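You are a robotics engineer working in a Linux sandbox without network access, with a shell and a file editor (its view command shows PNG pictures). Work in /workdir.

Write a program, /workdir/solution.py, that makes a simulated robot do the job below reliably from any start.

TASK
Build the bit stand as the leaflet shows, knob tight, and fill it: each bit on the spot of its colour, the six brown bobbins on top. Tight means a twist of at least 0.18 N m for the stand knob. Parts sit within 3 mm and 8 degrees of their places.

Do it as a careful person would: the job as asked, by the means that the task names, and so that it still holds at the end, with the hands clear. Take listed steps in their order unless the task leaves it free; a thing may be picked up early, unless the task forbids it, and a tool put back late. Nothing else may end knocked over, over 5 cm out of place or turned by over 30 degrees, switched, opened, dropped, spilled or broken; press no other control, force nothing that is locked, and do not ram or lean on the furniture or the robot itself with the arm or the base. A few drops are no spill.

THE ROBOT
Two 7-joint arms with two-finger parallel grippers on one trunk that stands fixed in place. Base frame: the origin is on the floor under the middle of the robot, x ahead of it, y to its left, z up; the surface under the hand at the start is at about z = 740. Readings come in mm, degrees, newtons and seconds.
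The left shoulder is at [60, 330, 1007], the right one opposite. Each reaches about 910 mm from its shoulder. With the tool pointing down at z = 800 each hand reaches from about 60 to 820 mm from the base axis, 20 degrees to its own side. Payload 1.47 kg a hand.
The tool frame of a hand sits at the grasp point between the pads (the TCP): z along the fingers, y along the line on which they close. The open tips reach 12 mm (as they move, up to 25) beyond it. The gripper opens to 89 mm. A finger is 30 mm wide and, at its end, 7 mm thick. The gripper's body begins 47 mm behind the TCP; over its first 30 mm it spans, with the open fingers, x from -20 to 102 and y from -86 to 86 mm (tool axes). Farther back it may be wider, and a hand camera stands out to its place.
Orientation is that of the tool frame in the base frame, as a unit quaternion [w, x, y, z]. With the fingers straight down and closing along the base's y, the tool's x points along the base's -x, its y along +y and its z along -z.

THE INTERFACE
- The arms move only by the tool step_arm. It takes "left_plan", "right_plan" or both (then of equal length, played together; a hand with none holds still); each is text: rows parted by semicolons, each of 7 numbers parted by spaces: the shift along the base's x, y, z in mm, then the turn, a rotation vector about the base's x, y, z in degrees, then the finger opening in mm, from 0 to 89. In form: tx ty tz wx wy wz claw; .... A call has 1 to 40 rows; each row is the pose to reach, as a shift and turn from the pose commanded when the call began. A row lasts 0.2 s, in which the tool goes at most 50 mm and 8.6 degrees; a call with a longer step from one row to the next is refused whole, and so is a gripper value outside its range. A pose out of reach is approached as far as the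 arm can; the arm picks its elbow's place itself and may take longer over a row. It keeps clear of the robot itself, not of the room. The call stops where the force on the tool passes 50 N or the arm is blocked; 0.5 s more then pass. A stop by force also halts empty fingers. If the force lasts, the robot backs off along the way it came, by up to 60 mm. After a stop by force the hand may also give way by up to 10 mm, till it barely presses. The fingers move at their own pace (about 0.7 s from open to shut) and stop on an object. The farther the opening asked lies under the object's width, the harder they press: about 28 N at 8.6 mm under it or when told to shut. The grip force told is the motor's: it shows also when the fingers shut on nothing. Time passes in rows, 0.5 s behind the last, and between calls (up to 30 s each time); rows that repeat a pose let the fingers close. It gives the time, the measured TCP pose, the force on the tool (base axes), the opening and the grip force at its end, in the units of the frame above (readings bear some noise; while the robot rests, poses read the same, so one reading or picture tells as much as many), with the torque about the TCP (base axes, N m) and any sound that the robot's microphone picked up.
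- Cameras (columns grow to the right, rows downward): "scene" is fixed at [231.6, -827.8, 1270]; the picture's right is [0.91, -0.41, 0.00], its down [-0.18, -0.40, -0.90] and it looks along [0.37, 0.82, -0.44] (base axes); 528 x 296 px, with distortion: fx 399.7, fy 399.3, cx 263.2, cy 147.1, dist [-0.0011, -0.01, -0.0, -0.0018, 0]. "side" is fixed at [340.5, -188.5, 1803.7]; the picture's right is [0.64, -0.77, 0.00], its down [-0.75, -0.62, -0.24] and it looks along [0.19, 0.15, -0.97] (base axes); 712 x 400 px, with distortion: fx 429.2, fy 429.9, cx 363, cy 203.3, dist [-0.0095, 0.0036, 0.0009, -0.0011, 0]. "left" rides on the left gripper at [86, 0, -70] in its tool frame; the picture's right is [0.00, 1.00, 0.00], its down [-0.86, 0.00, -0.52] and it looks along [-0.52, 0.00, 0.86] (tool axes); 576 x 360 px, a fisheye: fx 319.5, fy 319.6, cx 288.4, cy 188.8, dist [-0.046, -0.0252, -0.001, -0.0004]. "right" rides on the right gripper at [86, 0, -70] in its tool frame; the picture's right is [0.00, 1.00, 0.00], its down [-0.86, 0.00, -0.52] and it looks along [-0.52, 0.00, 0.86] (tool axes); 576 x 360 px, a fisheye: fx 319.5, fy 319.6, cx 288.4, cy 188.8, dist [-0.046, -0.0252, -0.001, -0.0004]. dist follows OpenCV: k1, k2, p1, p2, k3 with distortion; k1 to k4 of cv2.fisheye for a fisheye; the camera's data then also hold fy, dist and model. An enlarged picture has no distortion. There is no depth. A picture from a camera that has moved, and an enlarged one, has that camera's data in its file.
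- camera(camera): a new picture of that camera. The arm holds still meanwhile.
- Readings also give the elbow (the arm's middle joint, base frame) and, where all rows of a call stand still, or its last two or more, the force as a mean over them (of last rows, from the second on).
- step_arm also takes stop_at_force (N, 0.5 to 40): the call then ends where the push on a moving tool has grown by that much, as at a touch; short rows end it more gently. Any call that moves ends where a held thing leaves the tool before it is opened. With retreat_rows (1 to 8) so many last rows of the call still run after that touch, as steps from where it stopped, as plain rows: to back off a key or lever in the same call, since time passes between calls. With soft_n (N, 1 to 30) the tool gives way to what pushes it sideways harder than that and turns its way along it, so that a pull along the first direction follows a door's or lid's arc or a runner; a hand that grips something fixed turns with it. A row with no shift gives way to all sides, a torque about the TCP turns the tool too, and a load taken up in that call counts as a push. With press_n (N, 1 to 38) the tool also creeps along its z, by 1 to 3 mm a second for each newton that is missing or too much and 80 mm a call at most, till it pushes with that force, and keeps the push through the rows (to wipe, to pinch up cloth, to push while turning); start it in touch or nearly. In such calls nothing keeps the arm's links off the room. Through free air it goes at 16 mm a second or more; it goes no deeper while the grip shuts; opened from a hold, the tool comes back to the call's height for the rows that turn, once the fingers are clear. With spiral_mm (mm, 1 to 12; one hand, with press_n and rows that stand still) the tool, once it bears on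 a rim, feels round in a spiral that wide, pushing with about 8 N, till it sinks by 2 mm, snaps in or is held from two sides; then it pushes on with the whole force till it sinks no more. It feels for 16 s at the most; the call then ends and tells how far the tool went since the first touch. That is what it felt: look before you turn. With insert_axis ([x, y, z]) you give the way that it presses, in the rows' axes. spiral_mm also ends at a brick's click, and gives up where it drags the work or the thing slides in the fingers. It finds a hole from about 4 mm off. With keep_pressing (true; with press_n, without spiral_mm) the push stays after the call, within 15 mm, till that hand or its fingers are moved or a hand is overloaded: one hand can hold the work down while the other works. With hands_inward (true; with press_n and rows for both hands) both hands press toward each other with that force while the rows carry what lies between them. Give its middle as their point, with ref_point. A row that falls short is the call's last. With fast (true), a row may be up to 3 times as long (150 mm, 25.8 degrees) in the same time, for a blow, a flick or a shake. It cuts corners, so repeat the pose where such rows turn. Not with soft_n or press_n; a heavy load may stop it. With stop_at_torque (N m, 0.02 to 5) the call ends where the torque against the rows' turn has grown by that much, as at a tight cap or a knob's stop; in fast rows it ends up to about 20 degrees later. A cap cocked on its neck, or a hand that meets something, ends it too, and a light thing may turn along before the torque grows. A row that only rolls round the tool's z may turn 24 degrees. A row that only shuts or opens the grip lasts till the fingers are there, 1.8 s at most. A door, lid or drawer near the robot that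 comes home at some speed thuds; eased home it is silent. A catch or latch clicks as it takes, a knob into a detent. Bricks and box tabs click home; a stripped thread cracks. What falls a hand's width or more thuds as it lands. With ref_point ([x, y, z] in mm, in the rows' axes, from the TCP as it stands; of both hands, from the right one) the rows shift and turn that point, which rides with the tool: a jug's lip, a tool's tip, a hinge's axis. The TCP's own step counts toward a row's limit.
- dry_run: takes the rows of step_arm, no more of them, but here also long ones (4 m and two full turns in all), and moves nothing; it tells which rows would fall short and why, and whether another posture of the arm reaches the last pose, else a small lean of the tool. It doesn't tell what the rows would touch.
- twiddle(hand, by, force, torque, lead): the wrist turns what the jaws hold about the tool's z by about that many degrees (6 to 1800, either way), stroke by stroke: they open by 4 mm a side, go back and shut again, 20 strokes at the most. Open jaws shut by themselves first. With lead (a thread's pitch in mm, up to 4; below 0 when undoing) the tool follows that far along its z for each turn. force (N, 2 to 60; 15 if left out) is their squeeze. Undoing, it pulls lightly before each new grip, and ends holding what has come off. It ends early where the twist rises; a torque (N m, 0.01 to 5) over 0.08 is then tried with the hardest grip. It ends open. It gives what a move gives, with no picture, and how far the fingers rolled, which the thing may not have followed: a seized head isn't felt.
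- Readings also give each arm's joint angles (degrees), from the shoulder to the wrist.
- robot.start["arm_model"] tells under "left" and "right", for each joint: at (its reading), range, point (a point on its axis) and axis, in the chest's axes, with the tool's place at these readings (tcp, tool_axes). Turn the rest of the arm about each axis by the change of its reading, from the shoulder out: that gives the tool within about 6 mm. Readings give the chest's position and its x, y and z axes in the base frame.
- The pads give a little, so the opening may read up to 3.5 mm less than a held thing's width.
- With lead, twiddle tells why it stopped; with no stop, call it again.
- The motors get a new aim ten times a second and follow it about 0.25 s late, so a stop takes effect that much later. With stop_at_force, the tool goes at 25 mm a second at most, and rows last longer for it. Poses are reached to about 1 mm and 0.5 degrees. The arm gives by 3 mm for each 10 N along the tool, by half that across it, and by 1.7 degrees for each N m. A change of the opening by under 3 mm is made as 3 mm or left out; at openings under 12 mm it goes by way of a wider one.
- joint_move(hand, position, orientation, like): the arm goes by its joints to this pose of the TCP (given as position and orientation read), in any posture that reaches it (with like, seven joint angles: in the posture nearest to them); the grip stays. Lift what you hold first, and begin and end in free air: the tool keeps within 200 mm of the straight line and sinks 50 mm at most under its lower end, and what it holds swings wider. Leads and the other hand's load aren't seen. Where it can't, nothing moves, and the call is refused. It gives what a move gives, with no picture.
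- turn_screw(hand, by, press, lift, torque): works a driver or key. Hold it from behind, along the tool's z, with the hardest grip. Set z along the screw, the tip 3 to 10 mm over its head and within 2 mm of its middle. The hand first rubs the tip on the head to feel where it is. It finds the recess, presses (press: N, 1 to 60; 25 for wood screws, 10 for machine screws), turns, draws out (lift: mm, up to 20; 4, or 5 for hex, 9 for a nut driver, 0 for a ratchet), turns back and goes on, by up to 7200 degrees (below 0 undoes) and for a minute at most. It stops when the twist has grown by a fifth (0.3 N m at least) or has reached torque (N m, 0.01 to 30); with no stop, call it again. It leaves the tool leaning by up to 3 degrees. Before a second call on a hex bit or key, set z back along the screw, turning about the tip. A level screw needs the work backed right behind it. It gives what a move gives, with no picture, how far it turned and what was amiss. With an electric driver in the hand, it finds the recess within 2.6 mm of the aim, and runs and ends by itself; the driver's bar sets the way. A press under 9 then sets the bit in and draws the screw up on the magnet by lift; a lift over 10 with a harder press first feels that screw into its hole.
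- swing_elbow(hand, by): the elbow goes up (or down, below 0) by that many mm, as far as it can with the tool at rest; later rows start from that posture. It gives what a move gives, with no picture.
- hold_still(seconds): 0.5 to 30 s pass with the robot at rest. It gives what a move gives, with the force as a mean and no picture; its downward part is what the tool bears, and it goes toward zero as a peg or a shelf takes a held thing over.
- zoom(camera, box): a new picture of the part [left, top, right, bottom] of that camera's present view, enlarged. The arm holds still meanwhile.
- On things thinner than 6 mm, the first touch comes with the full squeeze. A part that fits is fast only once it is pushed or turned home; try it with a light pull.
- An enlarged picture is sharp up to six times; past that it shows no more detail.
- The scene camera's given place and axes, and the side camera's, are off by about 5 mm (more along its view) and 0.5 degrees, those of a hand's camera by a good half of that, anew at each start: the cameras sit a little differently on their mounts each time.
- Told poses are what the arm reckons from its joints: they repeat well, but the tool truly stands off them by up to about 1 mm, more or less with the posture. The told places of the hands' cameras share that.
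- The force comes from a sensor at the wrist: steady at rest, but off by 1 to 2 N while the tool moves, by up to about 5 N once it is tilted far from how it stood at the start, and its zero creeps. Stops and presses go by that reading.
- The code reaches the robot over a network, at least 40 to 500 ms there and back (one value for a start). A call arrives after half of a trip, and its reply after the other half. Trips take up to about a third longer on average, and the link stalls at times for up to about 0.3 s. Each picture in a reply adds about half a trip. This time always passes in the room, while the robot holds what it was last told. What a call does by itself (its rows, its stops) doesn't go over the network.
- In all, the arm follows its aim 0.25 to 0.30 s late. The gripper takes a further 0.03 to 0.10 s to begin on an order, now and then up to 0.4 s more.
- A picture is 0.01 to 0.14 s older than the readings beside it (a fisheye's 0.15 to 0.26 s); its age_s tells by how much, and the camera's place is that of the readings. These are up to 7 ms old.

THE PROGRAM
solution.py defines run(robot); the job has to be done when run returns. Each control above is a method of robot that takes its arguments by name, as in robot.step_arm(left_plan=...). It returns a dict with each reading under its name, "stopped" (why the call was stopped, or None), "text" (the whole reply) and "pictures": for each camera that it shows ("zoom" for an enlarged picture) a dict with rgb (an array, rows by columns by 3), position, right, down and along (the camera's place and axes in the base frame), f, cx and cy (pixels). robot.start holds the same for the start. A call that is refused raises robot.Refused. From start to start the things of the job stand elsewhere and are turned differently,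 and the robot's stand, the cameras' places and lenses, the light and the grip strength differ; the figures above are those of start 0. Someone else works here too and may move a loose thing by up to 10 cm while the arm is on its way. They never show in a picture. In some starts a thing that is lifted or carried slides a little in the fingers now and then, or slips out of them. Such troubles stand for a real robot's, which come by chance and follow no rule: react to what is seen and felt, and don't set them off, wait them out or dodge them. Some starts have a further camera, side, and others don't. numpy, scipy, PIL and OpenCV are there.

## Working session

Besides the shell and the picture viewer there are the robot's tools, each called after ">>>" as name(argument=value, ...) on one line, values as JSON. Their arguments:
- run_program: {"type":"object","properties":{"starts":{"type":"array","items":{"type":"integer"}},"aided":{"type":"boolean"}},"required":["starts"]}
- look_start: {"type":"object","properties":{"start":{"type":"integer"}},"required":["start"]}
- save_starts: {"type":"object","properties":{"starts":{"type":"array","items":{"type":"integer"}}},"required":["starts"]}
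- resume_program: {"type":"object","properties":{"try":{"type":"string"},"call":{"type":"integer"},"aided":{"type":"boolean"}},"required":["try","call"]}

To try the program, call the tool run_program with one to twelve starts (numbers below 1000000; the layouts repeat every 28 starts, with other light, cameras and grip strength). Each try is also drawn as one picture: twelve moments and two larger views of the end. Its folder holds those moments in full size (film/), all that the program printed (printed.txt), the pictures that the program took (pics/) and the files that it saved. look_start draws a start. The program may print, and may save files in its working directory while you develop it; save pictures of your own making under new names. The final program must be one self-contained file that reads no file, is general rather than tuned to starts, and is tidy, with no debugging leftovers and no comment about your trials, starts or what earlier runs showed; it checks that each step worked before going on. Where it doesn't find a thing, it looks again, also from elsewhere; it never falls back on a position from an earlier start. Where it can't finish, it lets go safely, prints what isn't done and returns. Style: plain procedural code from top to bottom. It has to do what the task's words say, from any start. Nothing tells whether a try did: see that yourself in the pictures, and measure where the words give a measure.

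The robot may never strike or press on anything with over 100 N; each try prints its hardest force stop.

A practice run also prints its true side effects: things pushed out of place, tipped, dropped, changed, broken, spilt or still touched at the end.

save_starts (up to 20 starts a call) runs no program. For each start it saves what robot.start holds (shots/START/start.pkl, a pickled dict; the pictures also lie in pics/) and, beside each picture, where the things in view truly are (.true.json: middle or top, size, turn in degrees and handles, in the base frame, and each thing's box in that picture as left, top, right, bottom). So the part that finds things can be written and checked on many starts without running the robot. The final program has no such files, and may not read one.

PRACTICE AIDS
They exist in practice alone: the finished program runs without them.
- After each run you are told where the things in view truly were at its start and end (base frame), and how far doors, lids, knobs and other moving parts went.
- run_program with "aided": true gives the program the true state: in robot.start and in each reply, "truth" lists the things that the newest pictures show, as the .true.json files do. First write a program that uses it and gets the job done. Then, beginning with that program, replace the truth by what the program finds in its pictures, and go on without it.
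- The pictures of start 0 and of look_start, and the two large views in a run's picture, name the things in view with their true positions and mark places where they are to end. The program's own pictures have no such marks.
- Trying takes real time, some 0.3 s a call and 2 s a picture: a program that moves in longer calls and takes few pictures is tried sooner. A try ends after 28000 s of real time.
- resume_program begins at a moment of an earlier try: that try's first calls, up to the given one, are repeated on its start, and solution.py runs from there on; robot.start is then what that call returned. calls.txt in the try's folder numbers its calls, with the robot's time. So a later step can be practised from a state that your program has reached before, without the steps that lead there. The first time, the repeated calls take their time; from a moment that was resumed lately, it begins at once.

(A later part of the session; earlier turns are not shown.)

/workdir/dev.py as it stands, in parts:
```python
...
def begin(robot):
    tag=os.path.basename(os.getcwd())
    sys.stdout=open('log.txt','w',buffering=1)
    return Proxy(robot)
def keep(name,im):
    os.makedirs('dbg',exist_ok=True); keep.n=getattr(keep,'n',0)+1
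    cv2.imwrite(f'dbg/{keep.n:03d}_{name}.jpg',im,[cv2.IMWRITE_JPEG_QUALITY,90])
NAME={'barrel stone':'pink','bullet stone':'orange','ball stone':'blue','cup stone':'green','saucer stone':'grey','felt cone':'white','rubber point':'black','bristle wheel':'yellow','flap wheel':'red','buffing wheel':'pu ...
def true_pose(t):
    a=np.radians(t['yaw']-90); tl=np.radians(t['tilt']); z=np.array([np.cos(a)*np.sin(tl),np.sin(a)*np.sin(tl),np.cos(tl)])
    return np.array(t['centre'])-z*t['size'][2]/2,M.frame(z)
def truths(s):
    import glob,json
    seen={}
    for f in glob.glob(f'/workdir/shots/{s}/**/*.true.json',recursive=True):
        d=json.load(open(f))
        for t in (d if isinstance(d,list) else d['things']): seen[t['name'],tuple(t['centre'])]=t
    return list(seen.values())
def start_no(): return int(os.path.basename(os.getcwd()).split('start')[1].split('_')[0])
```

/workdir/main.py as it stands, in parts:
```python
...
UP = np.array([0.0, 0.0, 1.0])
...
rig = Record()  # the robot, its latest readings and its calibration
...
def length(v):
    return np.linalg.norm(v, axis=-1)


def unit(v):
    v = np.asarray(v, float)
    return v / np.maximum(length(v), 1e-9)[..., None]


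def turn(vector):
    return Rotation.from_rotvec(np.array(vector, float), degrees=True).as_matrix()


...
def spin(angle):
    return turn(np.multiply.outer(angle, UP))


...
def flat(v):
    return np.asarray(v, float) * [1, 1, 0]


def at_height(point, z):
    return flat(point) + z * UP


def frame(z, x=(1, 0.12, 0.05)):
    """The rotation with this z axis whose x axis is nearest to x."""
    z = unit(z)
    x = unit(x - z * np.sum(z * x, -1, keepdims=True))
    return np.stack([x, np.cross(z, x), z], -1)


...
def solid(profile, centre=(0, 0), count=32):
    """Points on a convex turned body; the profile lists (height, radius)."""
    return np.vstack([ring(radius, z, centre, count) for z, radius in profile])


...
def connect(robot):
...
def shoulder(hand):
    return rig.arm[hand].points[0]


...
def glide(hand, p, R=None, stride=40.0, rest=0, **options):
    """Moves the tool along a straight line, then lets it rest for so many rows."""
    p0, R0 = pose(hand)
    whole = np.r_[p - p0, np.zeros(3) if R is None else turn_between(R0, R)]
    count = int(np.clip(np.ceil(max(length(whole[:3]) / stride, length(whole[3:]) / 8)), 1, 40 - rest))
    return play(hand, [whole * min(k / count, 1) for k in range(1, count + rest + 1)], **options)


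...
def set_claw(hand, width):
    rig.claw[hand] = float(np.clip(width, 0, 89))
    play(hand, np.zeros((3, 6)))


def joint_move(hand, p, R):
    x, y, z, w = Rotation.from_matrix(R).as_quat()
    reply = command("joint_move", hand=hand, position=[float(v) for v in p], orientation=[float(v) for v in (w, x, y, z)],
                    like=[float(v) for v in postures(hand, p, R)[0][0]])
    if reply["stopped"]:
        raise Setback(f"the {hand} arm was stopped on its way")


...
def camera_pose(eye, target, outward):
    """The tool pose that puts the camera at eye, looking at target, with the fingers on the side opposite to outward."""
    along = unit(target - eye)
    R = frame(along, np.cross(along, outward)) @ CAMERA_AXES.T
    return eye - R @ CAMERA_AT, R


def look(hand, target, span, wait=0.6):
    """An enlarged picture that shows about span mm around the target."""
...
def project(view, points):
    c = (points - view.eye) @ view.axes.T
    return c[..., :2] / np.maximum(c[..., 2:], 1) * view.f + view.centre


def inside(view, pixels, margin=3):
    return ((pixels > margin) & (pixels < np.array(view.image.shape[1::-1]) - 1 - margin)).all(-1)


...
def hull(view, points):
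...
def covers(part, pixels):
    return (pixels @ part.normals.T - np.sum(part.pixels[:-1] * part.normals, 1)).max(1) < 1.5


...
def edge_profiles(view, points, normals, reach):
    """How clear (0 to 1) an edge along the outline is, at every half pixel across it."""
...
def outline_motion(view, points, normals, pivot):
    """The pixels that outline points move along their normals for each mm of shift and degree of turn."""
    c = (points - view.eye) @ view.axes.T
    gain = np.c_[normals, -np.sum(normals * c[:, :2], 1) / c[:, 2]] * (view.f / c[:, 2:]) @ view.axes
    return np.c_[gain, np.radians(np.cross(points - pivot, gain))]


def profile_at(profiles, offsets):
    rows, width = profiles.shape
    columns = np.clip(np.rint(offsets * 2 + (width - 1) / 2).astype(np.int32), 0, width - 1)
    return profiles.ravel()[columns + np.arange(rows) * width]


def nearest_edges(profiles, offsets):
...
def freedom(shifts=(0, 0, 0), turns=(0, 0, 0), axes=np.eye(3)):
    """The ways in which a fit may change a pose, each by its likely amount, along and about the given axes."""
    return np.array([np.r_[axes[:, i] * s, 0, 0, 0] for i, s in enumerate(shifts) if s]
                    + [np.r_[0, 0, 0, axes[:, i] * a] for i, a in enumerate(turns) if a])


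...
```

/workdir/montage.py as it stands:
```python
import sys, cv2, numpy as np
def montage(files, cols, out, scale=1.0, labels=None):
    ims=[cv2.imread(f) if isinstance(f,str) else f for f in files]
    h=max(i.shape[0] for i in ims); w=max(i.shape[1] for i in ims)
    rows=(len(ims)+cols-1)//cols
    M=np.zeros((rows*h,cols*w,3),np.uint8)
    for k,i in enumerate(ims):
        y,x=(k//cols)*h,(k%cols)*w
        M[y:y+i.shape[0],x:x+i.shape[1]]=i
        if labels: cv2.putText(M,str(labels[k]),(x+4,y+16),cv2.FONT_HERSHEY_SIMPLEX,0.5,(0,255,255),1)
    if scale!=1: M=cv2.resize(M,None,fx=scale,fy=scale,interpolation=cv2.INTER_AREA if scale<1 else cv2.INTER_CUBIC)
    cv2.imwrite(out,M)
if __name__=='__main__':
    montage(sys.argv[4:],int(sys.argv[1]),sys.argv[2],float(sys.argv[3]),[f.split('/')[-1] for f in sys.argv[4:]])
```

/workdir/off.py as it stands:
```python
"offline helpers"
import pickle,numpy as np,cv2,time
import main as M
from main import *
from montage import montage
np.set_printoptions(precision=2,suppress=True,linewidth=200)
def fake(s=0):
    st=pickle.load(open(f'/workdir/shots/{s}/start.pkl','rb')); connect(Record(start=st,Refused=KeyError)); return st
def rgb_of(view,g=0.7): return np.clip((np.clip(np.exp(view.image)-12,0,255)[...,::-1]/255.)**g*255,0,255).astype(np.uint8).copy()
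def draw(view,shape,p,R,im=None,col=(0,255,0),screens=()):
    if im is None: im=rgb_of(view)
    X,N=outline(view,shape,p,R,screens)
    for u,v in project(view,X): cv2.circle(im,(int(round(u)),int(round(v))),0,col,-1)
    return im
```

```bash
cd /workdir && ls runs/010_start0/dbg | tr '\n' ' '; python montage.py 4 tmp/m.png 0.7 runs/010_start0/dbg/00[2456789]*.jpg runs/010_start0/dbg/01[2569]*.jpg runs/010_start0/dbg/026*; grep -m1 -A0 '#27 ' runs/010_start0/log.txt; sed -n '/#27 /,/#35 /p' runs/010_start0/log.txt | cut -c1-150
```

```text
001_stereo.jpg 002_first_pink.jpg 003_stereo.jpg 004_hover_pink.jpg 005_pre_pink.jpg 006_second_pink.jpg 007_over_pink.jpg 008_over_pink.jpg 009_down_pink.jpg 010_placed_pink.jpg 011_stereo.jpg 012_first_blue.jpg 013_stereo.jpg 014_hover_blue.jpg 015_pre_blue.jpg 016_second_blue.jpg 017_over_blue.jpg 018_over_blue.jpg 019_down_blue.jpg 020_placed_blue.jpg 021_stereo.jpg 022_first_grey.jpg 023_stereo.jpg 024_hover_grey.jpg 025_pre_grey.jpg 026_second_grey.jpg 027_over_grey.jpg 028_over_grey.jpg 029_down_grey.jpg 030_placed_grey.jpg 031_stereo.jpg 032_first_white.jpg 033_stereo.jpg 034_hover_white.jpg 035_pre_white.jpg 036_second_white.jpg 037_over_white.jpg 038_over_white.jpg 039_down_white.jpg 040_placed_white.jpg    #27 step_arm l1 {'stop_at_force': 5} t45 p[557.4  88.6 777.8] w24.0 g0.0 F[-0.1 -0.5  0.7] J[ 26  30   0 109   0  40 103] STOP stopped in row 1 (left hand): the force on the tool changed by as much as was asked; the commanded pose now lies on the row's line, as far along as the tool got left joints allow a turn about the tool's z of: [310.0, -110.0]|stopped in row 1 (left hand): the force on the tool changed by as much as was asked; the commanded pose now lies on the row's line, as far along as the tool got
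   #27 step_arm l1 {'stop_at_force': 5} t45 p[557.4  88.6 777.8] w24.0 g0.0 F[-0.1 -0.5  0.7] J[ 26  30   0 109   0  40 103] STOP stopped in row 1 (le
   #28 step_arm l3  t47 p[557.1  90.  777.9] w15.6 g27.6 F[-0.1  0.4  0. ] J[ 26  30   0 109   0  40 103]  left joints allow a turn about the tool's z
   #29 step_arm l2  t48 p[557.3  89.9 838.2] w15.6 g28.2 F[ 0.   0.2 -0.3] J[ 26  24   0 108   0  48 103]  left joints allow a turn about the tool's z
first pink tip [-36.95  -0.31  20.27] axis [1.   0.01 0.08] 0.71 change [-0.95 -0.31  3.14] 5.0 deg w 15.6
   #32 step_arm l4  t51 p[556.9  90.2 975.1] w15.6 g27.4 F[-0.6  0.3 -0.8] J[ 26  15  -1  96   0  68 103]  left joints allow a turn about the tool's z
   #33 joint_move l  t53 p[400.4  50.7 975.1] w15.6 g28.3 F[-0.2  0.  -0.4] J[ 33  -6   6 122   0  64  99]  
   #34 step_arm l5  t54 p[401.   51.1 781.8] w15.6 g28.0 F[ 0.2  0.1 -0.5] J[ 32  14   6 135  -2  32 101]  left joints allow a turn about the tool's z
   #35 step_arm l1 {'stop_at_force': 2} t56 p[401.   51.3 768.9] w15.6 g28.0 F[-0.1  0.2 -0.1] J[ 33  16   6 135  -3  30 101] STOP stopped in row 1 (l
```

View /workdir/tmp/m.png

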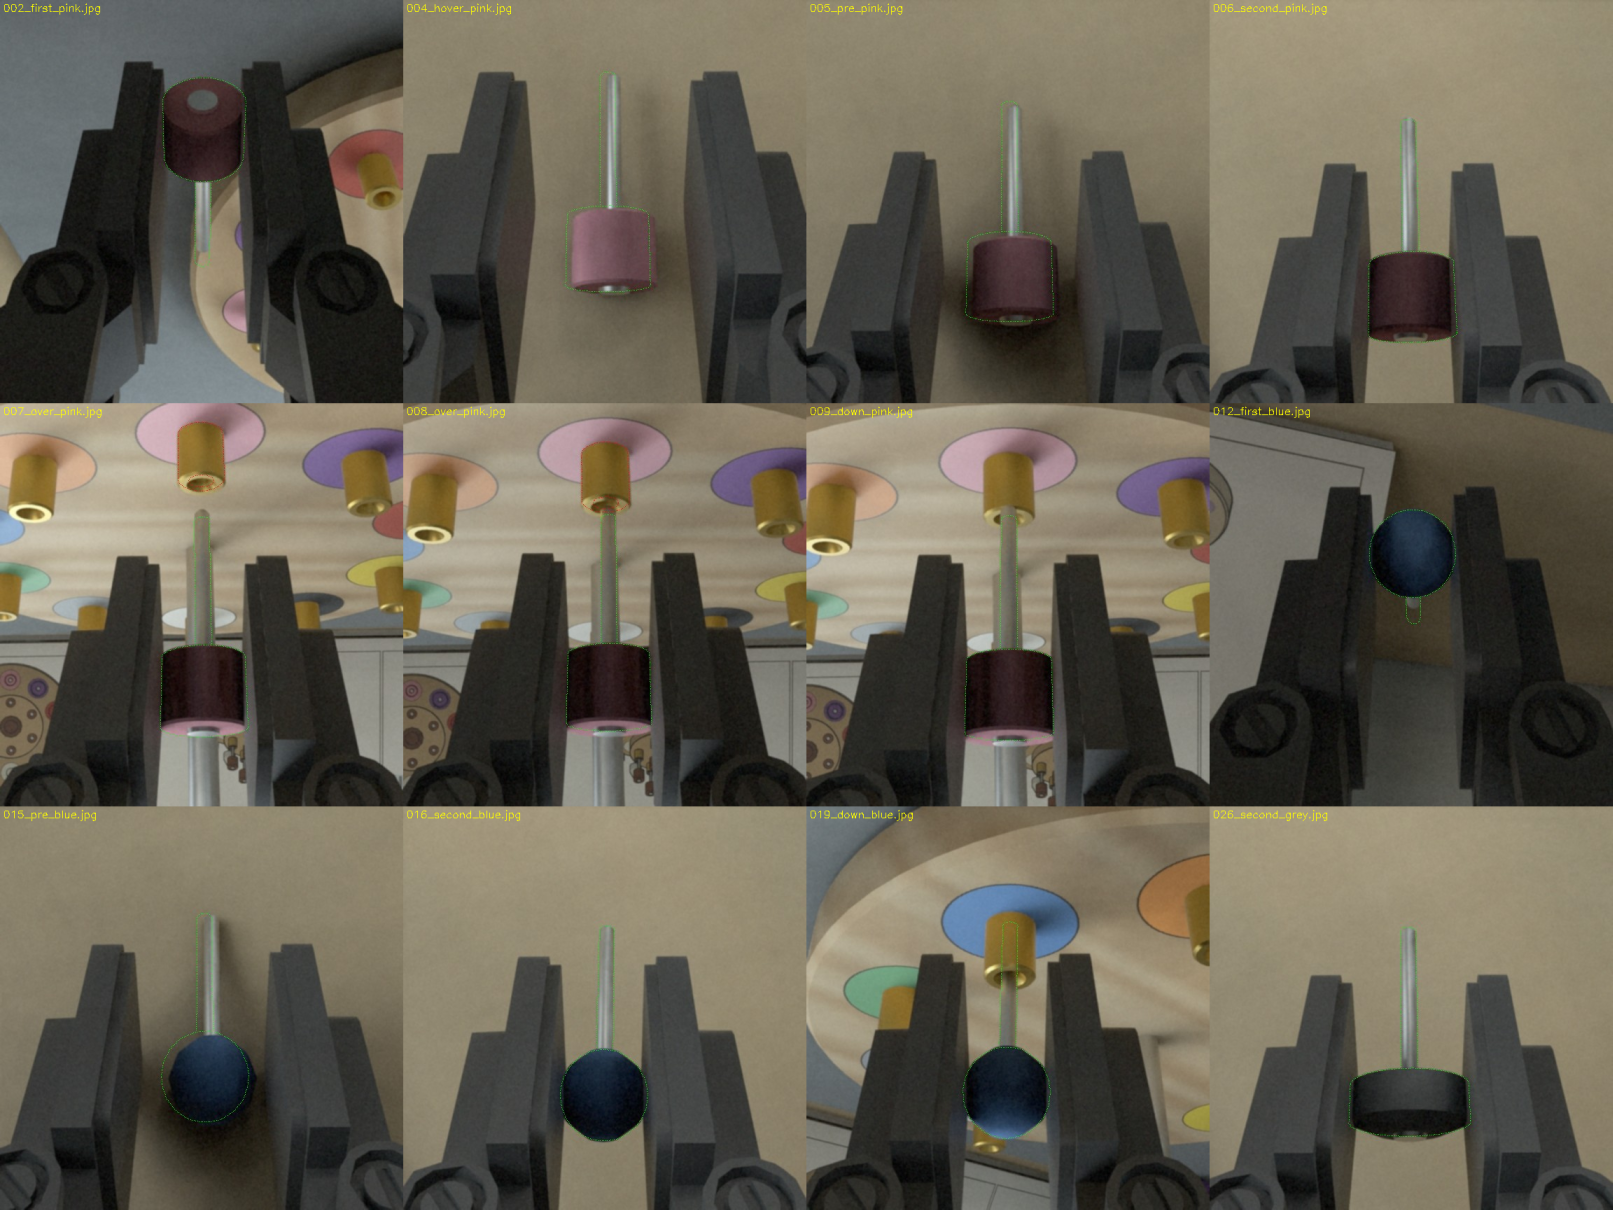

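```bash
cd /workdir && ls runs/010_start2/dbg | tr '\n' ' '; python montage.py 4 tmp/m.png 0.7 runs/010_start0/dbg/03[2569]*.jpg runs/010_start2/dbg/*{first_y,second_y,down_y,first_p,pre_p,second_p}*.jpg runs/010_start0/dbg/02[58]*
```

```text
001_stereo.jpg 002_stereo.jpg 003_first_yellow.jpg 004_stereo.jpg 005_hover_yellow.jpg 006_pre_yellow.jpg 007_second_yellow.jpg 008_over_yellow.jpg 009_over_yellow.jpg 010_down_yellow.jpg 011_placed_yellow.jpg 012_stereo.jpg 013_first_purple.jpg 014_stereo.jpg 015_hover_purple.jpg 016_pre_purple.jpg 017_second_purple.jpg 
```

View /workdir/tmp/m.png

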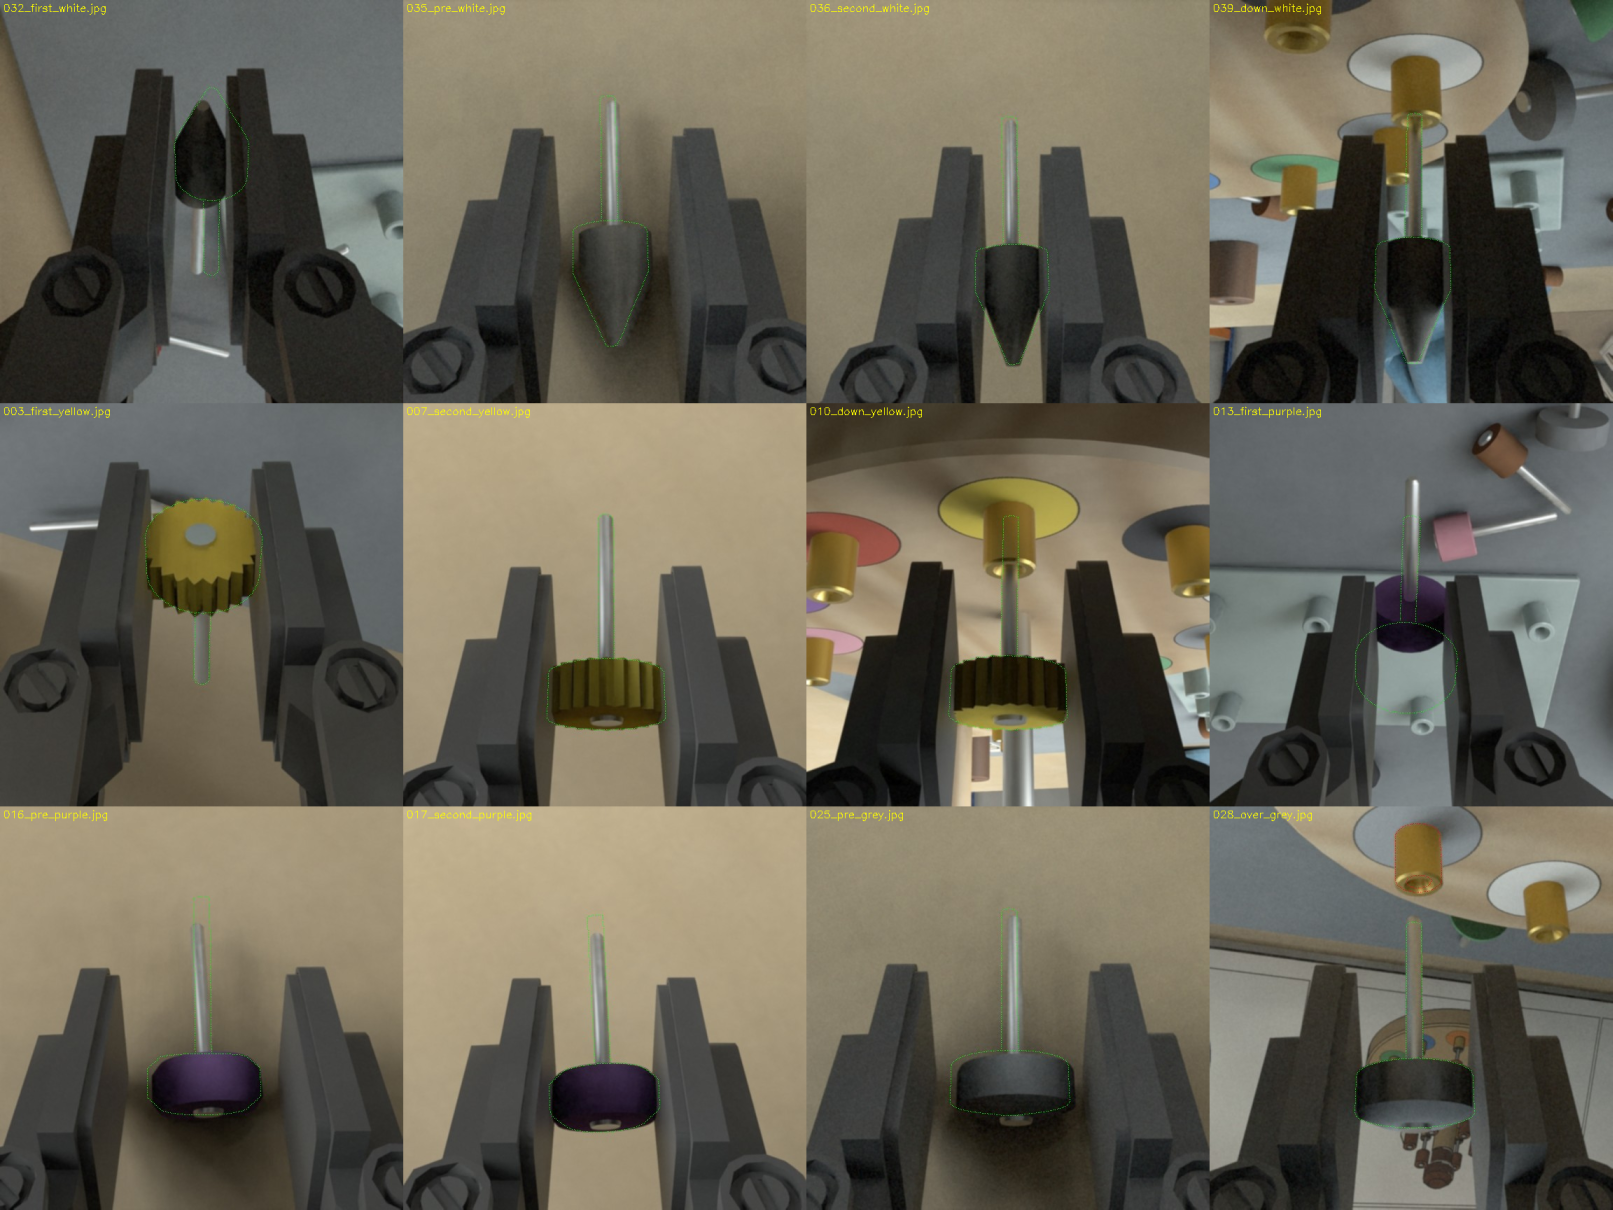

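```bash
cd /workdir && cp solution.py exp1.py && cat > solution.py <<'EOF'
import sys; sys.path.insert(0,'/workdir')
from dev import *
from main import *
from exp1 import travel,fingercal
def slim(v): return Record(**{**vars(v),'image':v.image.astype(np.float16)})
def run(robot):
    robot=begin(robot); connect(robot); s=start_no(); T=truths(s); data={'bits':[],'parts':[]}
    b=[t for t in T if 'base' in t['name']][0]; bp=at_height(b['centre'],770)
    park=lambda h,k:travel(h,*camera_pose(np.array([420,520*k,1120.]),np.array([420,520*k,750.]),[1,0,0]))
    park('right',-1)
    for h,k in (('left',1),('right',-1)):
        travel(h,*camera_pose(np.array([400,150*k,1080.]),np.array([400,150*k,750.]),[1,0,0]))
        off,data['fing',h]=fingercal(h); set_claw(h,89)
        out=unit(flat(bp-shoulder(h))); R=frame(out*0.4-UP,UP); vs=[]
        for a in (0,110,-110):
            joint_move(h,bp-R[:,2]*225,R@spin(a)); vs.append(look(h,bp,180))
        data['roll',h]=vs; data['off',h]=off; rig.offset[h]=off
        for t in T:
            c=np.array(t['centre'],float)
            if t['name'] in NAME and c[1]*k>0 and 70<t['tilt']<95 and length(flat(c-bp))>150 and c[0]<755:
                tip,Rb=true_pose(t); out=unit(flat(c-shoulder(h))); side=np.cross(UP,out); vs=[]
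                try:
                    for j in (-1,0,1):
                        p,R=camera_pose(c+UP*210,c,out); p=p+j*60*side
                        if j==-1: travel(h,p,R)
                        else: glide(h,p,R)
                        vs.append(slim(look(h,c,62)))
                    data['bits'].append((NAME[t['name']],tip,Rb,vs))
                except Setback as e: print(e)
        if h=='right':
            L=[(t['name'],np.array(t['centre'],float),max(t['size'])*1.3+10) for t in T if t['name'] in('turned spacer','upper tier')]
            L+=[('rod',bp+UP*75,70),('base',bp,200)]
            if s==0: L+=[('knob',np.array([768,-331,765.]),70)]
            for name,c,span in L:
                out=unit(flat(c-shoulder(h))); vs=[]
                for az,el in ((0,88),(-45,45),(45,45),(0,30)):
                    e=c+270*(-spin(az)@out*np.cos(np.radians(el))+UP*np.sin(np.radians(el)))
                    try: travel(h,*camera_pose(e,c,UP if el<80 else out)); vs.append(slim(look(h,c,span)))
                    except Setback as e: print(name,az,el,e)
                data['parts'].append((name,c,vs))
        park(h,k)
    data['base']=b; pickle.dump(data,open('data.pkl','wb'))
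EOF
python -c "import solution"
```

```text
(no output)
```

>>> run_program(starts=[0,2,4,6], aided=true)

```text
start 0: the program ran to its end; ended at 297 s after 204 calls; force stops 1, the hardest at 50 N; side effects: none; picture: runs/011_start0/film.png
truly, at the start (base frame, mm): bit stand base middle [615.0, -40.0, 809.0], turned -90.0 degrees; barrel stone middle [554.0, 76.0, 757.0], turned 167.0 degrees; bullet stone middle [590.0, 103.0, 759.0], turned -130.0 degrees; ball stone middle [751.0, 193.0, 754.0], turned -73.0 degrees; cup stone middle [734.0, -34.0, 755.0], turned -76.0 degrees; saucer stone middle [683.0, 159.0, 760.0], turned -172.0 degrees; felt cone middle [725.0, 283.0, 756.0], turned 85.0 degrees; rubber point middle [758.0, 103.0, 755.0], turned -151.0 degrees; bristle wheel middle [624.0, 259.0, 763.0], turned -147.0 degrees; flap wheel middle [578.0, 304.0, 758.0], turned 150.0 degrees; buffing wheel middle [720.0, 142.0, 760.0], turned 78.0 degrees; turned spacer middle [534.0, -290.0, 764.0], turned -26.0 degrees; upper tier middle [493.0, -209.0, 778.0], turned 89.0 degrees; sanding bobbin middle [621.0, 104.0, 759.0], turned 147.0 degrees; sanding bobbin middle [589.0, -175.0, 755.0], turned 33.0 degrees; sanding bobbin middle [686.0, -279.0, 755.0], turned 21.0 degrees
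truly, at the end (base frame, mm): bit stand base middle [615.0, -40.0, 809.0], turned -90.0 degrees; barrel stone middle [554.0, 76.0, 757.0], turned 167.0 degrees; bullet stone middle [590.0, 103.0, 759.0], turned -130.0 degrees; ball stone middle [751.0, 193.0, 754.0], turned -73.0 degrees; cup stone middle [734.0, -34.0, 755.0], turned -76.0 degrees; saucer stone middle [683.0, 159.0, 760.0], turned -172.0 degrees; felt cone middle [725.0, 283.0, 756.0], turned 85.0 degrees; rubber point middle [758.0, 103.0, 755.0], turned -151.0 degrees; bristle wheel middle [624.0, 259.0, 763.0], turned -147.0 degrees; flap wheel middle [578.0, 304.0, 758.0], turned 150.0 degrees; buffing wheel middle [720.0, 142.0, 760.0], turned 78.0 degrees; turned spacer middle [534.0, -290.0, 764.0], turned -26.0 degrees; upper tier middle [493.0, -209.0, 778.0], turned 89.0 degrees; sanding bobbin middle [621.0, 104.0, 759.0], turned 147.0 degrees; sanding bobbin middle [589.0, -175.0, 755.0], turned 33.0 degrees; sanding bobbin middle [686.0, -279.0, 755.0], turned 21.0 degrees

start 2: the program ran to its end; ended at 306 s after 217 calls; force stops 0; side effects: none; picture: runs/011_start2/film.png
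truly, at the start (base frame, mm): bit stand base middle [620.0, -40.0, 809.0], turned -90.0 degrees; barrel stone middle [689.0, 116.0, 757.0], turned 14.0 degrees; bullet stone middle [745.0, -25.0, 755.0], turned 89.0 degrees; ball stone middle [616.0, 270.0, 758.0], turned -169.0 degrees; cup stone middle [592.0, 95.0, 774.0], turned -90.0 degrees; saucer stone middle [744.0, 98.0, 760.0], turned -87.0 degrees; felt cone middle [750.0, 202.0, 756.0], turned -152.0 degrees; rubber point middle [557.0, 168.0, 755.0], turned -72.0 degrees; bristle wheel middle [710.0, 217.0, 759.0], turned -66.0 degrees; flap wheel middle [585.0, 305.0, 758.0], turned -174.0 degrees; buffing wheel middle [718.0, 149.0, 760.0], turned -88.0 degrees; turned spacer middle [491.0, -310.0, 764.0], turned -163.0 degrees; upper tier middle [520.0, -220.0, 778.0], turned 107.0 degrees; sanding bobbin middle [684.0, -155.0, 755.0], turned -178.0 degrees; sanding bobbin middle [731.0, -163.0, 755.0], turned 168.0 degrees; sanding bobbin middle [741.0, -323.0, 755.0], turned -6.0 degrees
truly, at the end (base frame, mm): bit stand base middle [620.0, -40.0, 809.0], turned -90.0 degrees; barrel stone middle [689.0, 116.0, 757.0], turned 14.0 degrees; bullet stone middle [745.0, -25.0, 755.0], turned 89.0 degrees; ball stone middle [616.0, 270.0, 758.0], turned -169.0 degrees; cup stone middle [592.0, 95.0, 774.0], turned -90.0 degrees; saucer stone middle [744.0, 98.0, 760.0], turned -87.0 degrees; felt cone middle [750.0, 202.0, 756.0], turned -152.0 degrees; rubber point middle [557.0, 168.0, 755.0], turned -72.0 degrees; bristle wheel middle [710.0, 217.0, 759.0], turned -66.0 degrees; flap wheel middle [585.0, 305.0, 758.0], turned -174.0 degrees; buffing wheel middle [718.0, 149.0, 760.0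], turned -88.0 degrees; turned spacer middle [491.0, -310.0, 764.0], turned -163.0 degrees; upper tier middle [520.0, -220.0, 778.0], turned 107.0 degrees; sanding bobbin middle [684.0, -155.0, 755.0], turned -178.0 degrees; sanding bobbin middle [731.0, -163.0, 755.0], turned 168.0 degrees; sanding bobbin middle [741.0, -323.0, 755.0], turned -6.0 degrees

start 4: the program ran to its end; ended at 322 s after 217 calls; force stops 0; side effects: none; picture: runs/011_start4/film.png
truly, at the start (base frame, mm): bit stand base middle [620.0, -40.0, 809.0], turned -90.0 degrees; barrel stone middle [627.0, 165.0, 761.0], turned -143.0 degrees; bullet stone middle [554.0, 136.0, 755.0], turned 177.0 degrees; ball stone middle [620.0, 210.0, 758.0], turned 79.0 degrees; cup stone middle [678.0, 155.0, 754.0], turned 163.0 degrees; saucer stone middle [719.0, 113.0, 760.0], turned 63.0 degrees; felt cone middle [742.0, 201.0, 756.0], turned -53.0 degrees; rubber point middle [742.0, 69.0, 755.0], turned -153.0 degrees; bristle wheel middle [654.0, 304.0, 759.0], turned -150.0 degrees; flap wheel middle [717.0, 288.0, 758.0], turned -178.0 degrees; buffing wheel middle [750.0, -30.0, 760.0], turned 25.0 degrees; turned spacer middle [520.0, -303.0, 764.0], turned -118.0 degrees; upper tier middle [523.0, -203.0, 778.0], turned -157.0 degrees; sanding bobbin middle [762.0, -189.0, 755.0], turned -124.0 degrees; sanding bobbin middle [730.0, -143.0, 755.0], turned 92.0 degrees; sanding bobbin middle [766.0, -355.0, 755.0], turned 4.0 degrees
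truly, at the end (base frame, mm): bit stand base middle [620.0, -40.0, 809.0], turned -90.0 degrees; barrel stone middle [627.0, 165.0, 761.0], turned -143.0 degrees; bullet stone middle [554.0, 136.0, 755.0], turned 177.0 degrees; ball stone middle [620.0, 210.0, 758.0], turned 79.0 degrees; cup stone middle [678.0, 155.0, 754.0], turned 163.0 degrees; saucer stone middle [719.0, 113.0, 760.0], turned 63.0 degrees; felt cone middle [742.0, 201.0, 756.0], turned -53.0 degrees; rubber point middle [742.0, 69.0, 755.0], turned -153.0 degrees; bristle wheel middle [654.0, 304.0, 759.0], turned -150.0 degrees; flap wheel middle [717.0, 288.0, 758.0], turned -178.0 degrees; buffing wheel middle [750.0, -30.0, 760.0], turned 25.0 degrees; turned spacer middle [520.0, -303.0, 764.0], turned -118.0 degrees; upper tier middle [523.0, -203.0, 778.0], turned -157.0 degrees; sanding bobbin middle [762.0, -189.0, 755.0], turned -124.0 degrees; sanding bobbin middle [730.0, -143.0, 755.0], turned 92.0 degrees; sanding bobbin middle [766.0, -355.0, 755.0], turned 4.0 degrees

start 6: the program ran to its end; ended at 302 s after 195 calls; force stops 0; side effects: none; picture: runs/011_start6/film.png
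truly, at the start (base frame, mm): bit stand base middle [620.0, -40.0, 809.0], turned -90.0 degrees; barrel stone middle [746.0, 166.0, 757.0], turned -58.0 degrees; bullet stone middle [556.0, 129.0, 755.0], turned 162.0 degrees; ball stone middle [684.0, 185.0, 754.0], turned 174.0 degrees; cup stone middle [739.0, 38.0, 754.0], turned 43.0 degrees; saucer stone middle [721.0, 92.0, 760.0], turned 13.0 degrees; felt cone middle [642.0, 188.0, 760.0], turned 144.0 degrees; rubber point middle [758.0, -63.0, 755.0], turned 1.0 degrees; bristle wheel middle [606.0, 329.0, 759.0], turned -116.0 degrees; flap wheel middle [646.0, 325.0, 758.0], turned -113.0 degrees; buffing wheel middle [669.0, 99.0, 760.0], turned 83.0 degrees; turned spacer middle [560.0, -310.0, 764.0], turned -90.0 degrees; upper tier middle [470.0, -223.0, 778.0], turned 170.0 degrees; sanding bobbin middle [625.0, -236.0, 755.0], turned -2.0 degrees; sanding bobbin middle [734.0, 1.0, 755.0], turned -53.0 degrees; sanding bobbin middle [761.0, -291.0, 755.0], turned -98.0 degrees
truly, at the end (base frame, mm): bit stand base middle [620.0, -40.0, 809.0], turned -90.0 degrees; barrel stone middle [746.0, 166.0, 757.0], turned -58.0 degrees; bullet stone middle [556.0, 129.0, 755.0], turned 162.0 degrees; ball stone middle [684.0, 185.0, 754.0], turned 174.0 degrees; cup stone middle [739.0, 38.0, 754.0], turned 43.0 degrees; saucer stone middle [721.0, 92.0, 760.0], turned 13.0 degrees; felt cone middle [642.0, 188.0, 760.0], turned 144.0 degrees; rubber point middle [758.0, -63.0, 755.0], turned 1.0 degrees; bristle wheel middle [606.0, 329.0, 759.0], turned -116.0 degrees; flap wheel middle [646.0, 325.0, 758.0], turned -113.0 degrees; buffing wheel middle [669.0, 99.0, 760.0], turned 83.0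 degrees; turned spacer middle [560.0, -310.0, 764.0], turned -90.0 degrees; upper tier middle [470.0, -223.0, 778.0], turned 170.0 degrees; sanding bobbin middle [625.0, -236.0, 755.0], turned -2.0 degrees; sanding bobbin middle [734.0, 1.0, 755.0], turned -53.0 degrees; sanding bobbin middle [761.0, -291.0, 755.0], turned -98.0 degrees
```

```bash
cd /workdir && grep -B2 -A1 STOP runs/011_start0/log.txt | cut -c1-200; grep -h -v '^   #' runs/011_start*/log.txt | cut -c1-200; cat > t4.py <<'EOF'
from off import *
def load(s):
    d=pickle.load(open(f'runs/011_start{s}/data.pkl','rb'))
    for x in d['bits']+d['parts']:
        for v in x[-1]: v.image=v.image.astype(np.float32)
    return d
if __name__=='__main__':
    d=load(0); ims=[]
    for n,c,vs in d['parts']: ims+=[rgb_of(v) for v in vs]+[np.zeros((576,576,3),np.uint8)]*(4-len(vs))
    montage(ims,4,'tmp/m.png',0.62)
EOF
python t4.py
```

```text
   #198 step_arm r3  t284 p[ 665.8 -432.7  975.4] w88.8 g0.0 F[ 1.5 -0.1 -0.6] J[ -35   22    7  111   89   66 -131]  right joints allow a turn about the tool's z of: [300.0, -40.0]
   #199 joint_move r  t288 p[ 606.  -330.4  975.4] w88.8 g0.1 F[ 1.2  0.2 -0.6] J[-68 100  86 147  -9 -79 -96]  
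   #200 step_arm r5  t290 p[ 605.5 -329.4  842.4] w88.8 g0.0 F[ 0.6 -0.2 -1.5] J[-66 105  62 137 -34 -76 -82] STOP stopped in row 5 (right hand): the force on the tool passed its limit at 50 N (the re
   #203 step_arm r4  t293 p[ 605.2 -330.4  974. ] w88.8 g0.0 F[ 1.  -0.2 -1. ] J[-67  93  83 146  -8 -80 -88]  right joints allow a turn about the tool's z of: [290.0, -290.0]|the right forearm leant 
cal left [ 2.2   0.91 -4.98 -0.07  0.61  0.05] 0.7001364827156067
cal right [-2.71  1.5   3.72  0.34 -0.22  0.06] 0.7126465439796448
turned spacer 0 30 joint_move was refused: it found no way there; nothing moved
upper tier 0 30 joint_move was refused: it found no way there; nothing moved
cal left [ 0.48 -0.31 -3.81 -0.23  0.08  0.11] 0.7200573682785034
cal right [-4.42  0.34  4.19  0.06  0.51 -0.3 ] 0.7073426842689514
turned spacer 0 30 joint_move was refused: it found no way there; nothing moved
upper tier 0 30 joint_move was refused: it found no way there; nothing moved
cal left [ 1.12 -2.52 -2.21 -0.06  0.51  0.1 ] 0.6736084818840027
cal right [-0.52 -0.18  3.06  0.08 -0.12  0.15] 0.6983892917633057
turned spacer 0 30 joint_move was refused: it found no way there; nothing moved
upper tier 0 30 joint_move was refused: it found no way there; nothing moved
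cal left [-0.53  1.58 -5.41 -0.05  0.43 -0.12] 0.7187586426734924
cal right [ 2.69  1.41 -2.69  0.43  0.4  -0.35] 0.7084794640541077
turned spacer 0 30 joint_move was refused: it found no way there; nothing moved
upper tier 0 30 joint_move was refused: it found no way there; nothing moved
```

View /workdir/tmp/m.png

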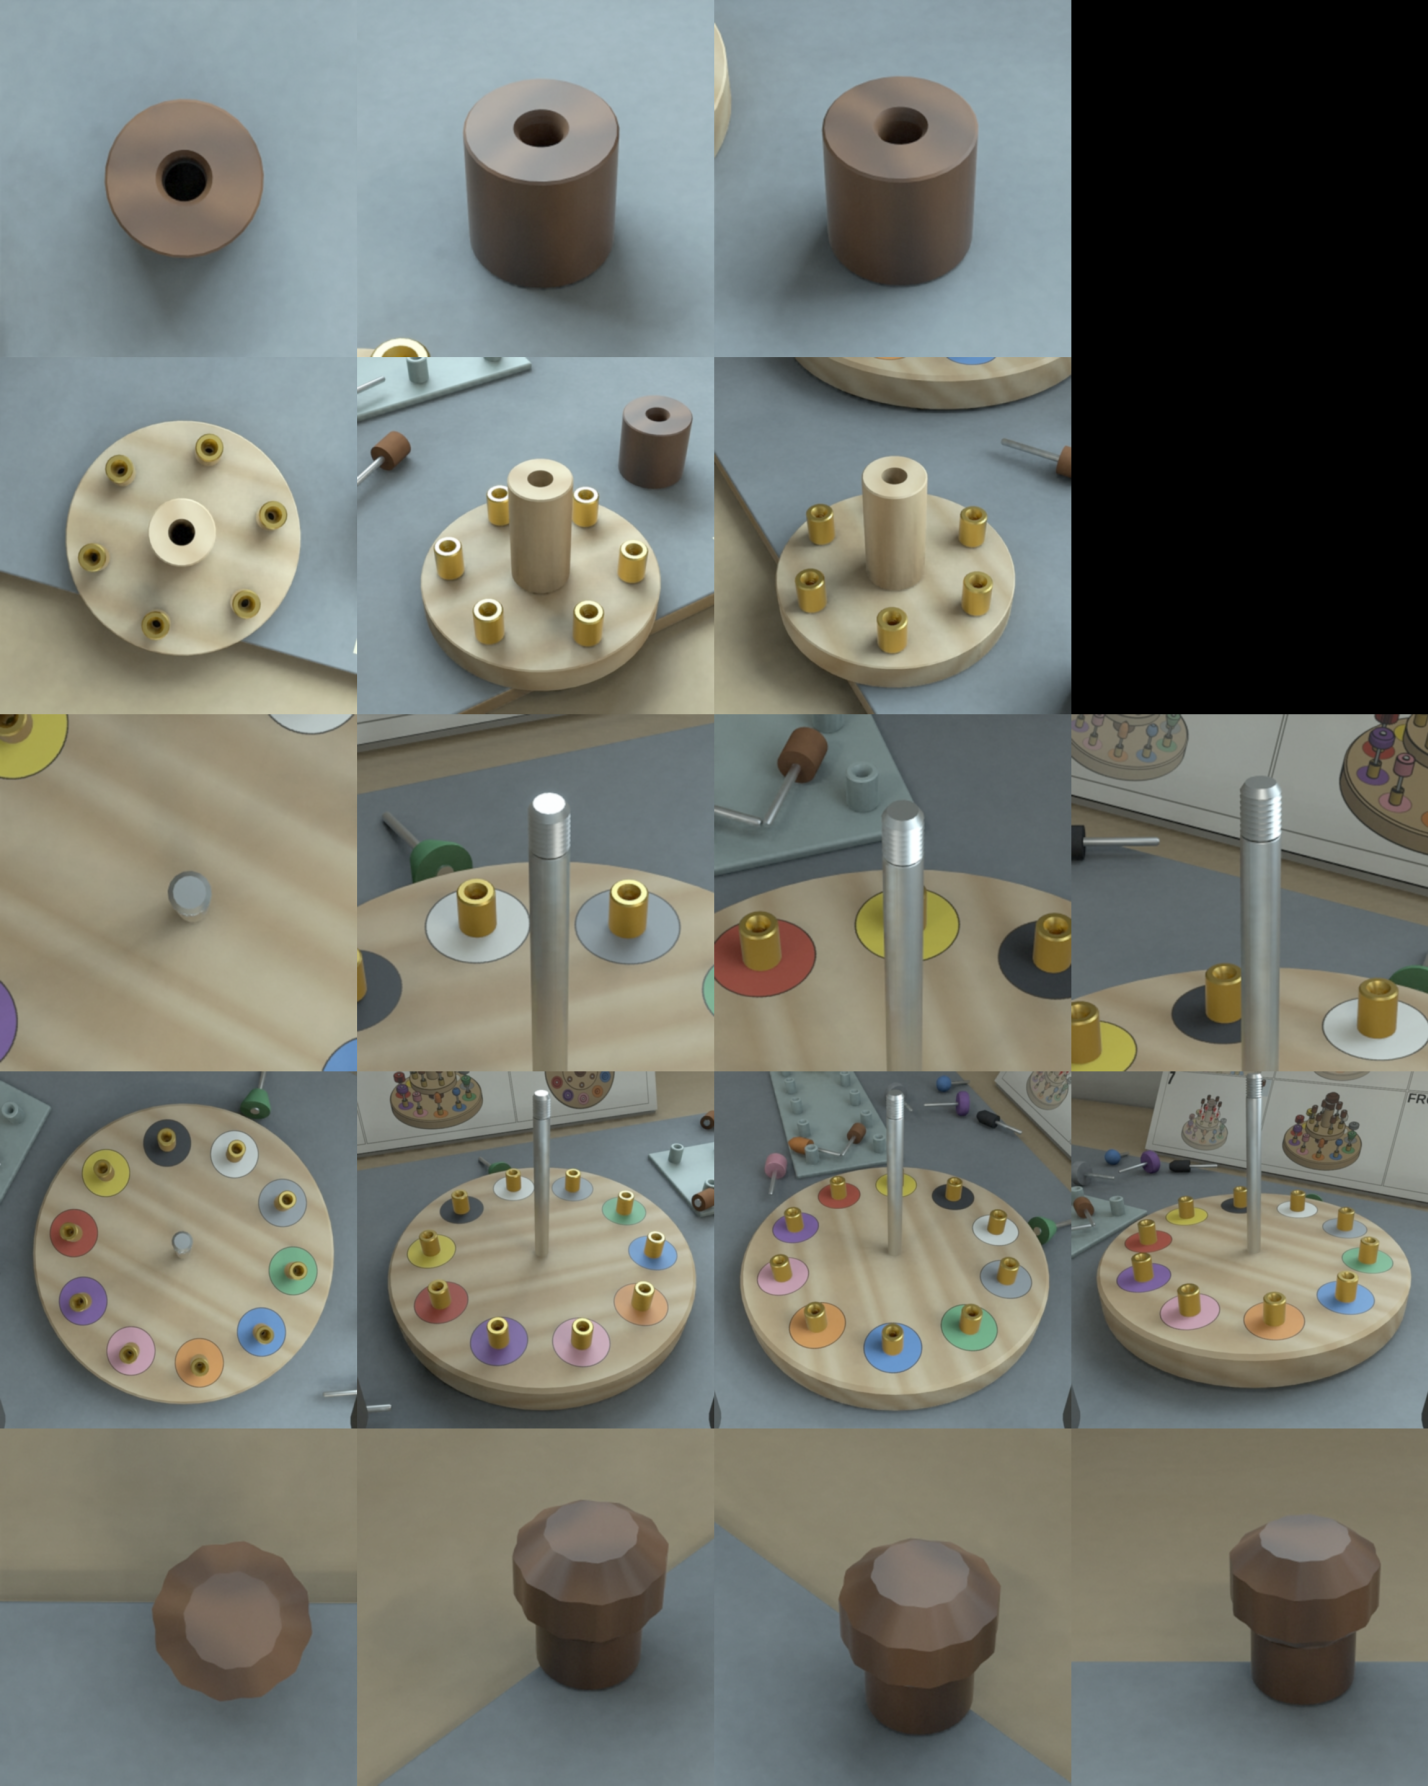

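```bash
cd /workdir && cat > t5.py <<'EOF'
from t4 import *
import sys
def outl(view,shape,p,R):
    parts=[(hull(view,pts@R.T+p),rank) for pts,rank in shape]; X=[];N=[];I=[]
    for i,(part,rank) in enumerate(parts):
        ends=np.cumsum(part.sides); al=np.arange(1,ends[-1],2.5); k=np.searchsorted(ends,al); sh=((ends[k]-al)/part.sides[k])[:,None]
        P=part.points[k]*sh+part.points[k+1]*(1-sh); px=project(view,P); keep=inside(view,px)
        for b,br in parts:
            if b is not part and br>=max(rank,1): keep&=~covers(b,px)
        X.append(P[keep]);N.append(part.normals[k][keep]);I.append(np.full(keep.sum(),i))
    return np.vstack(X),np.vstack(N),np.concatenate(I)
def supp(view,shape,p,R,N,I):
    h=np.zeros(len(N))
    for i,(pts,_) in enumerate(shape):
        m=I==i
        if m.any(): h[m]=(N[m]@project(view,pts@R.T+p).T).max(1)
    return h
def bundle(make,x,inst,iters=10):
    "inst: list of [views,p,R,ways]"
    x=np.array(x,float); n=len(x)
    for it in range(iters):
        tot=n+sum(len(i[3]) for i in inst); H=np.eye(tot)*0.5; g=np.zeros(tot); o=n; sh=make(x); shs=[make(x+0.05*np.eye(n)[j]) for j in range(n)]; sc=[]
        for ins in inst:
            vs,p,R,ways=ins; idx=np.r_[:n,o:o+len(ways)]; o+=len(ways); s=[]
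            for v in vs:
                X,N,I=outl(v,sh,p,R); E=edge_profiles(v,X,N,12); win=5 if it<iters//2 else 2
                steps=(np.arange(E.shape[1])-(E.shape[1]-1)/2)/2
                e0=steps[((E/(1-E))**0.5*np.exp(-0.5*(steps/win)**2)).argmax(1)]
                e,c=nearest_edges(E,e0); h=supp(v,sh,p,R,N,I)
                J=np.c_[np.array([(supp(v,q,p,R,N,I)-h)/0.05 for q in shs]).T,outline_motion(v,X,N,p)@ways.T]
                w=c**2/(1+(e/(win/2))**2); H[np.ix_(idx,idx)]+=J.T@(w[:,None]*J); g[idx]+=J.T@(w*e); s.append(profile_at(E,0*e).mean())
            sc.append(np.mean(s))
        d=np.linalg.solve(H,g); x+=d[:n]; o=n
        for ins in inst:
            t=d[o:o+len(ins[3])]@ins[3]; o+=len(ins[3]); ins[1]=ins[1]+t[:3]; ins[2]=turn(t[3:])@ins[2]
    return x,np.array(sc)
D={s:load(s) for s in (0,2,4,6)}
SH=lambda r,top:(solid([(0,r*0.45),(r*0.25,r*0.8),(r*0.8,r),(top,r)],count=16),1)
FORM={
'grey':([32.5,39.3,11,40.5,3],lambda x:[(x[0],x[2]),(x[1],x[2])]),
'green':([29.5,41.5,5,9.5,39],lambda x:[(x[0],x[2]),(x[4],x[3]),(x[1],x[3])]),
'blue':([36.2,8,8],lambda x:[(x[0]+x[2]*np.sin(a),x[1]*np.cos(a)) for a in np.radians(np.arange(-75,91,15))]),
'orange':([28,39,6.5,5.9,4.2,48,1.3],lambda x:[(x[0],x[2]),(x[1],x[2]),(41.5,x[3]),(44.5,x[4]),(x[5],x[6])]),
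'pink':([29.6,42.6,8],lambda x:[(x[0],x[2]),(x[1],x[2])]),
'purple':([31.5,41,11,8.5,2.1],lambda x:[(x[0],x[3]),(x[0]+x[4],x[2]),(x[1]-x[4],x[2]),(x[1],x[3])]),
'red':([30.7,42,9.8],lambda x:[(x[0],x[2]),(x[1],x[2])]),
'yellow':([33,41,10.8],lambda x:[(x[0],x[2]),(x[1],x[2])]),
'black':([27,42,6,47.2,3],lambda x:[(x[0],x[2]),(x[1],x[2]),(x[3],x[4])]),
'white':([28.2,35.6,7,48.2,1],lambda x:[(x[0],x[2]),(x[1],x[2]),(x[3],x[4])]),
'brown':([28.8,41.8,6.5],lambda x:[(x[0],x[2]),(x[1],x[2])])}
if __name__=='__main__':
  ims=[]
  for c,(x0,f) in FORM.items():
    if c=='grey': x0=x0[:3]
    make=lambda x:[SH(x[-1],x[0] if c!='blue' else 28.5),(solid(f(x)),2)]
    inst=[]
    for s,d in D.items():
        for cc,tip,Rb,vs in d['bits']:
            if cc!=c or len(inst)>=5: continue
            ways=np.vstack([freedom((1.5,1.5,1.5)),freedom(turns=(1,.01,0),axes=frame(Rb[:,2],UP))])
            p,R,sc=fit(vs,make(x0+[1.6]),tip,Rb,ways); inst.append([vs,p,R,ways,tip])
    tips=[i.pop() for i in inst]
    x,sc=bundle(make,x0+[1.6],inst); print(c,x,sc,'dz',np.array([i[1][2]-t[2] for i,t in zip(inst,tips)]))
    i=inst[np.argmax(sc)]; ims.append(draw(i[0][1],make(x),i[1],i[2]))
  montage(ims,4,'tmp/m.png',0.75)
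EOF
time python t5.py
```

```text
grey [32.18 39.11 10.98  1.35] [0.58 0.63 0.61 0.54] dz [-0.33  0.07 -0.34 -0.79]
green [30.08 42.25  5.45  9.76 42.96  1.22] [0.6] dz [0.44]
blue [36.16  7.79  7.77  1.24] [0.65 0.71 0.65 0.73] dz [ 0.04  0.4   0.61 -0.11]
orange [27.89 38.17  6.51  5.89  4.48 47.86  1.39  1.13] [0.26 0.8 ] dz [-1.18  0.39]
pink [30.2  42.8   8.03  1.14] [0.28 0.63 0.71] dz [ 0.51 -0.43 -1.08]
purple [32.08 41.06 10.98  9.51  2.03  1.32] [0.68 0.69] dz [0.13 0.26]
red [31.13 41.93 10.16  1.19] [0.74 0.76 0.77 0.72] dz [0.14 0.3  0.13 0.4 ]
yellow [33.13 41.   11.25  1.22] [0.7  0.69 0.74 0.74] dz [1.13 1.04 0.13 0.18]
black [27.24 42.45  6.01 47.28  2.8   1.14] [0.8  0.78] dz [-0.28 -0.68]
white [28.04 36.07  7.05 48.02  1.43  1.23] [0.74 0.74 0.76 0.6 ] dz [ 0.05 -0.38 -0.13  0.26]
brown [29.3  42.19  6.51  1.23] [0.76 0.69 0.61 0.71 0.7 ] dz [-0.07  1.9   0.57  0.24  0.76]
real	0m12.845s
user	0m14.840s
sys	0m1.090s
```

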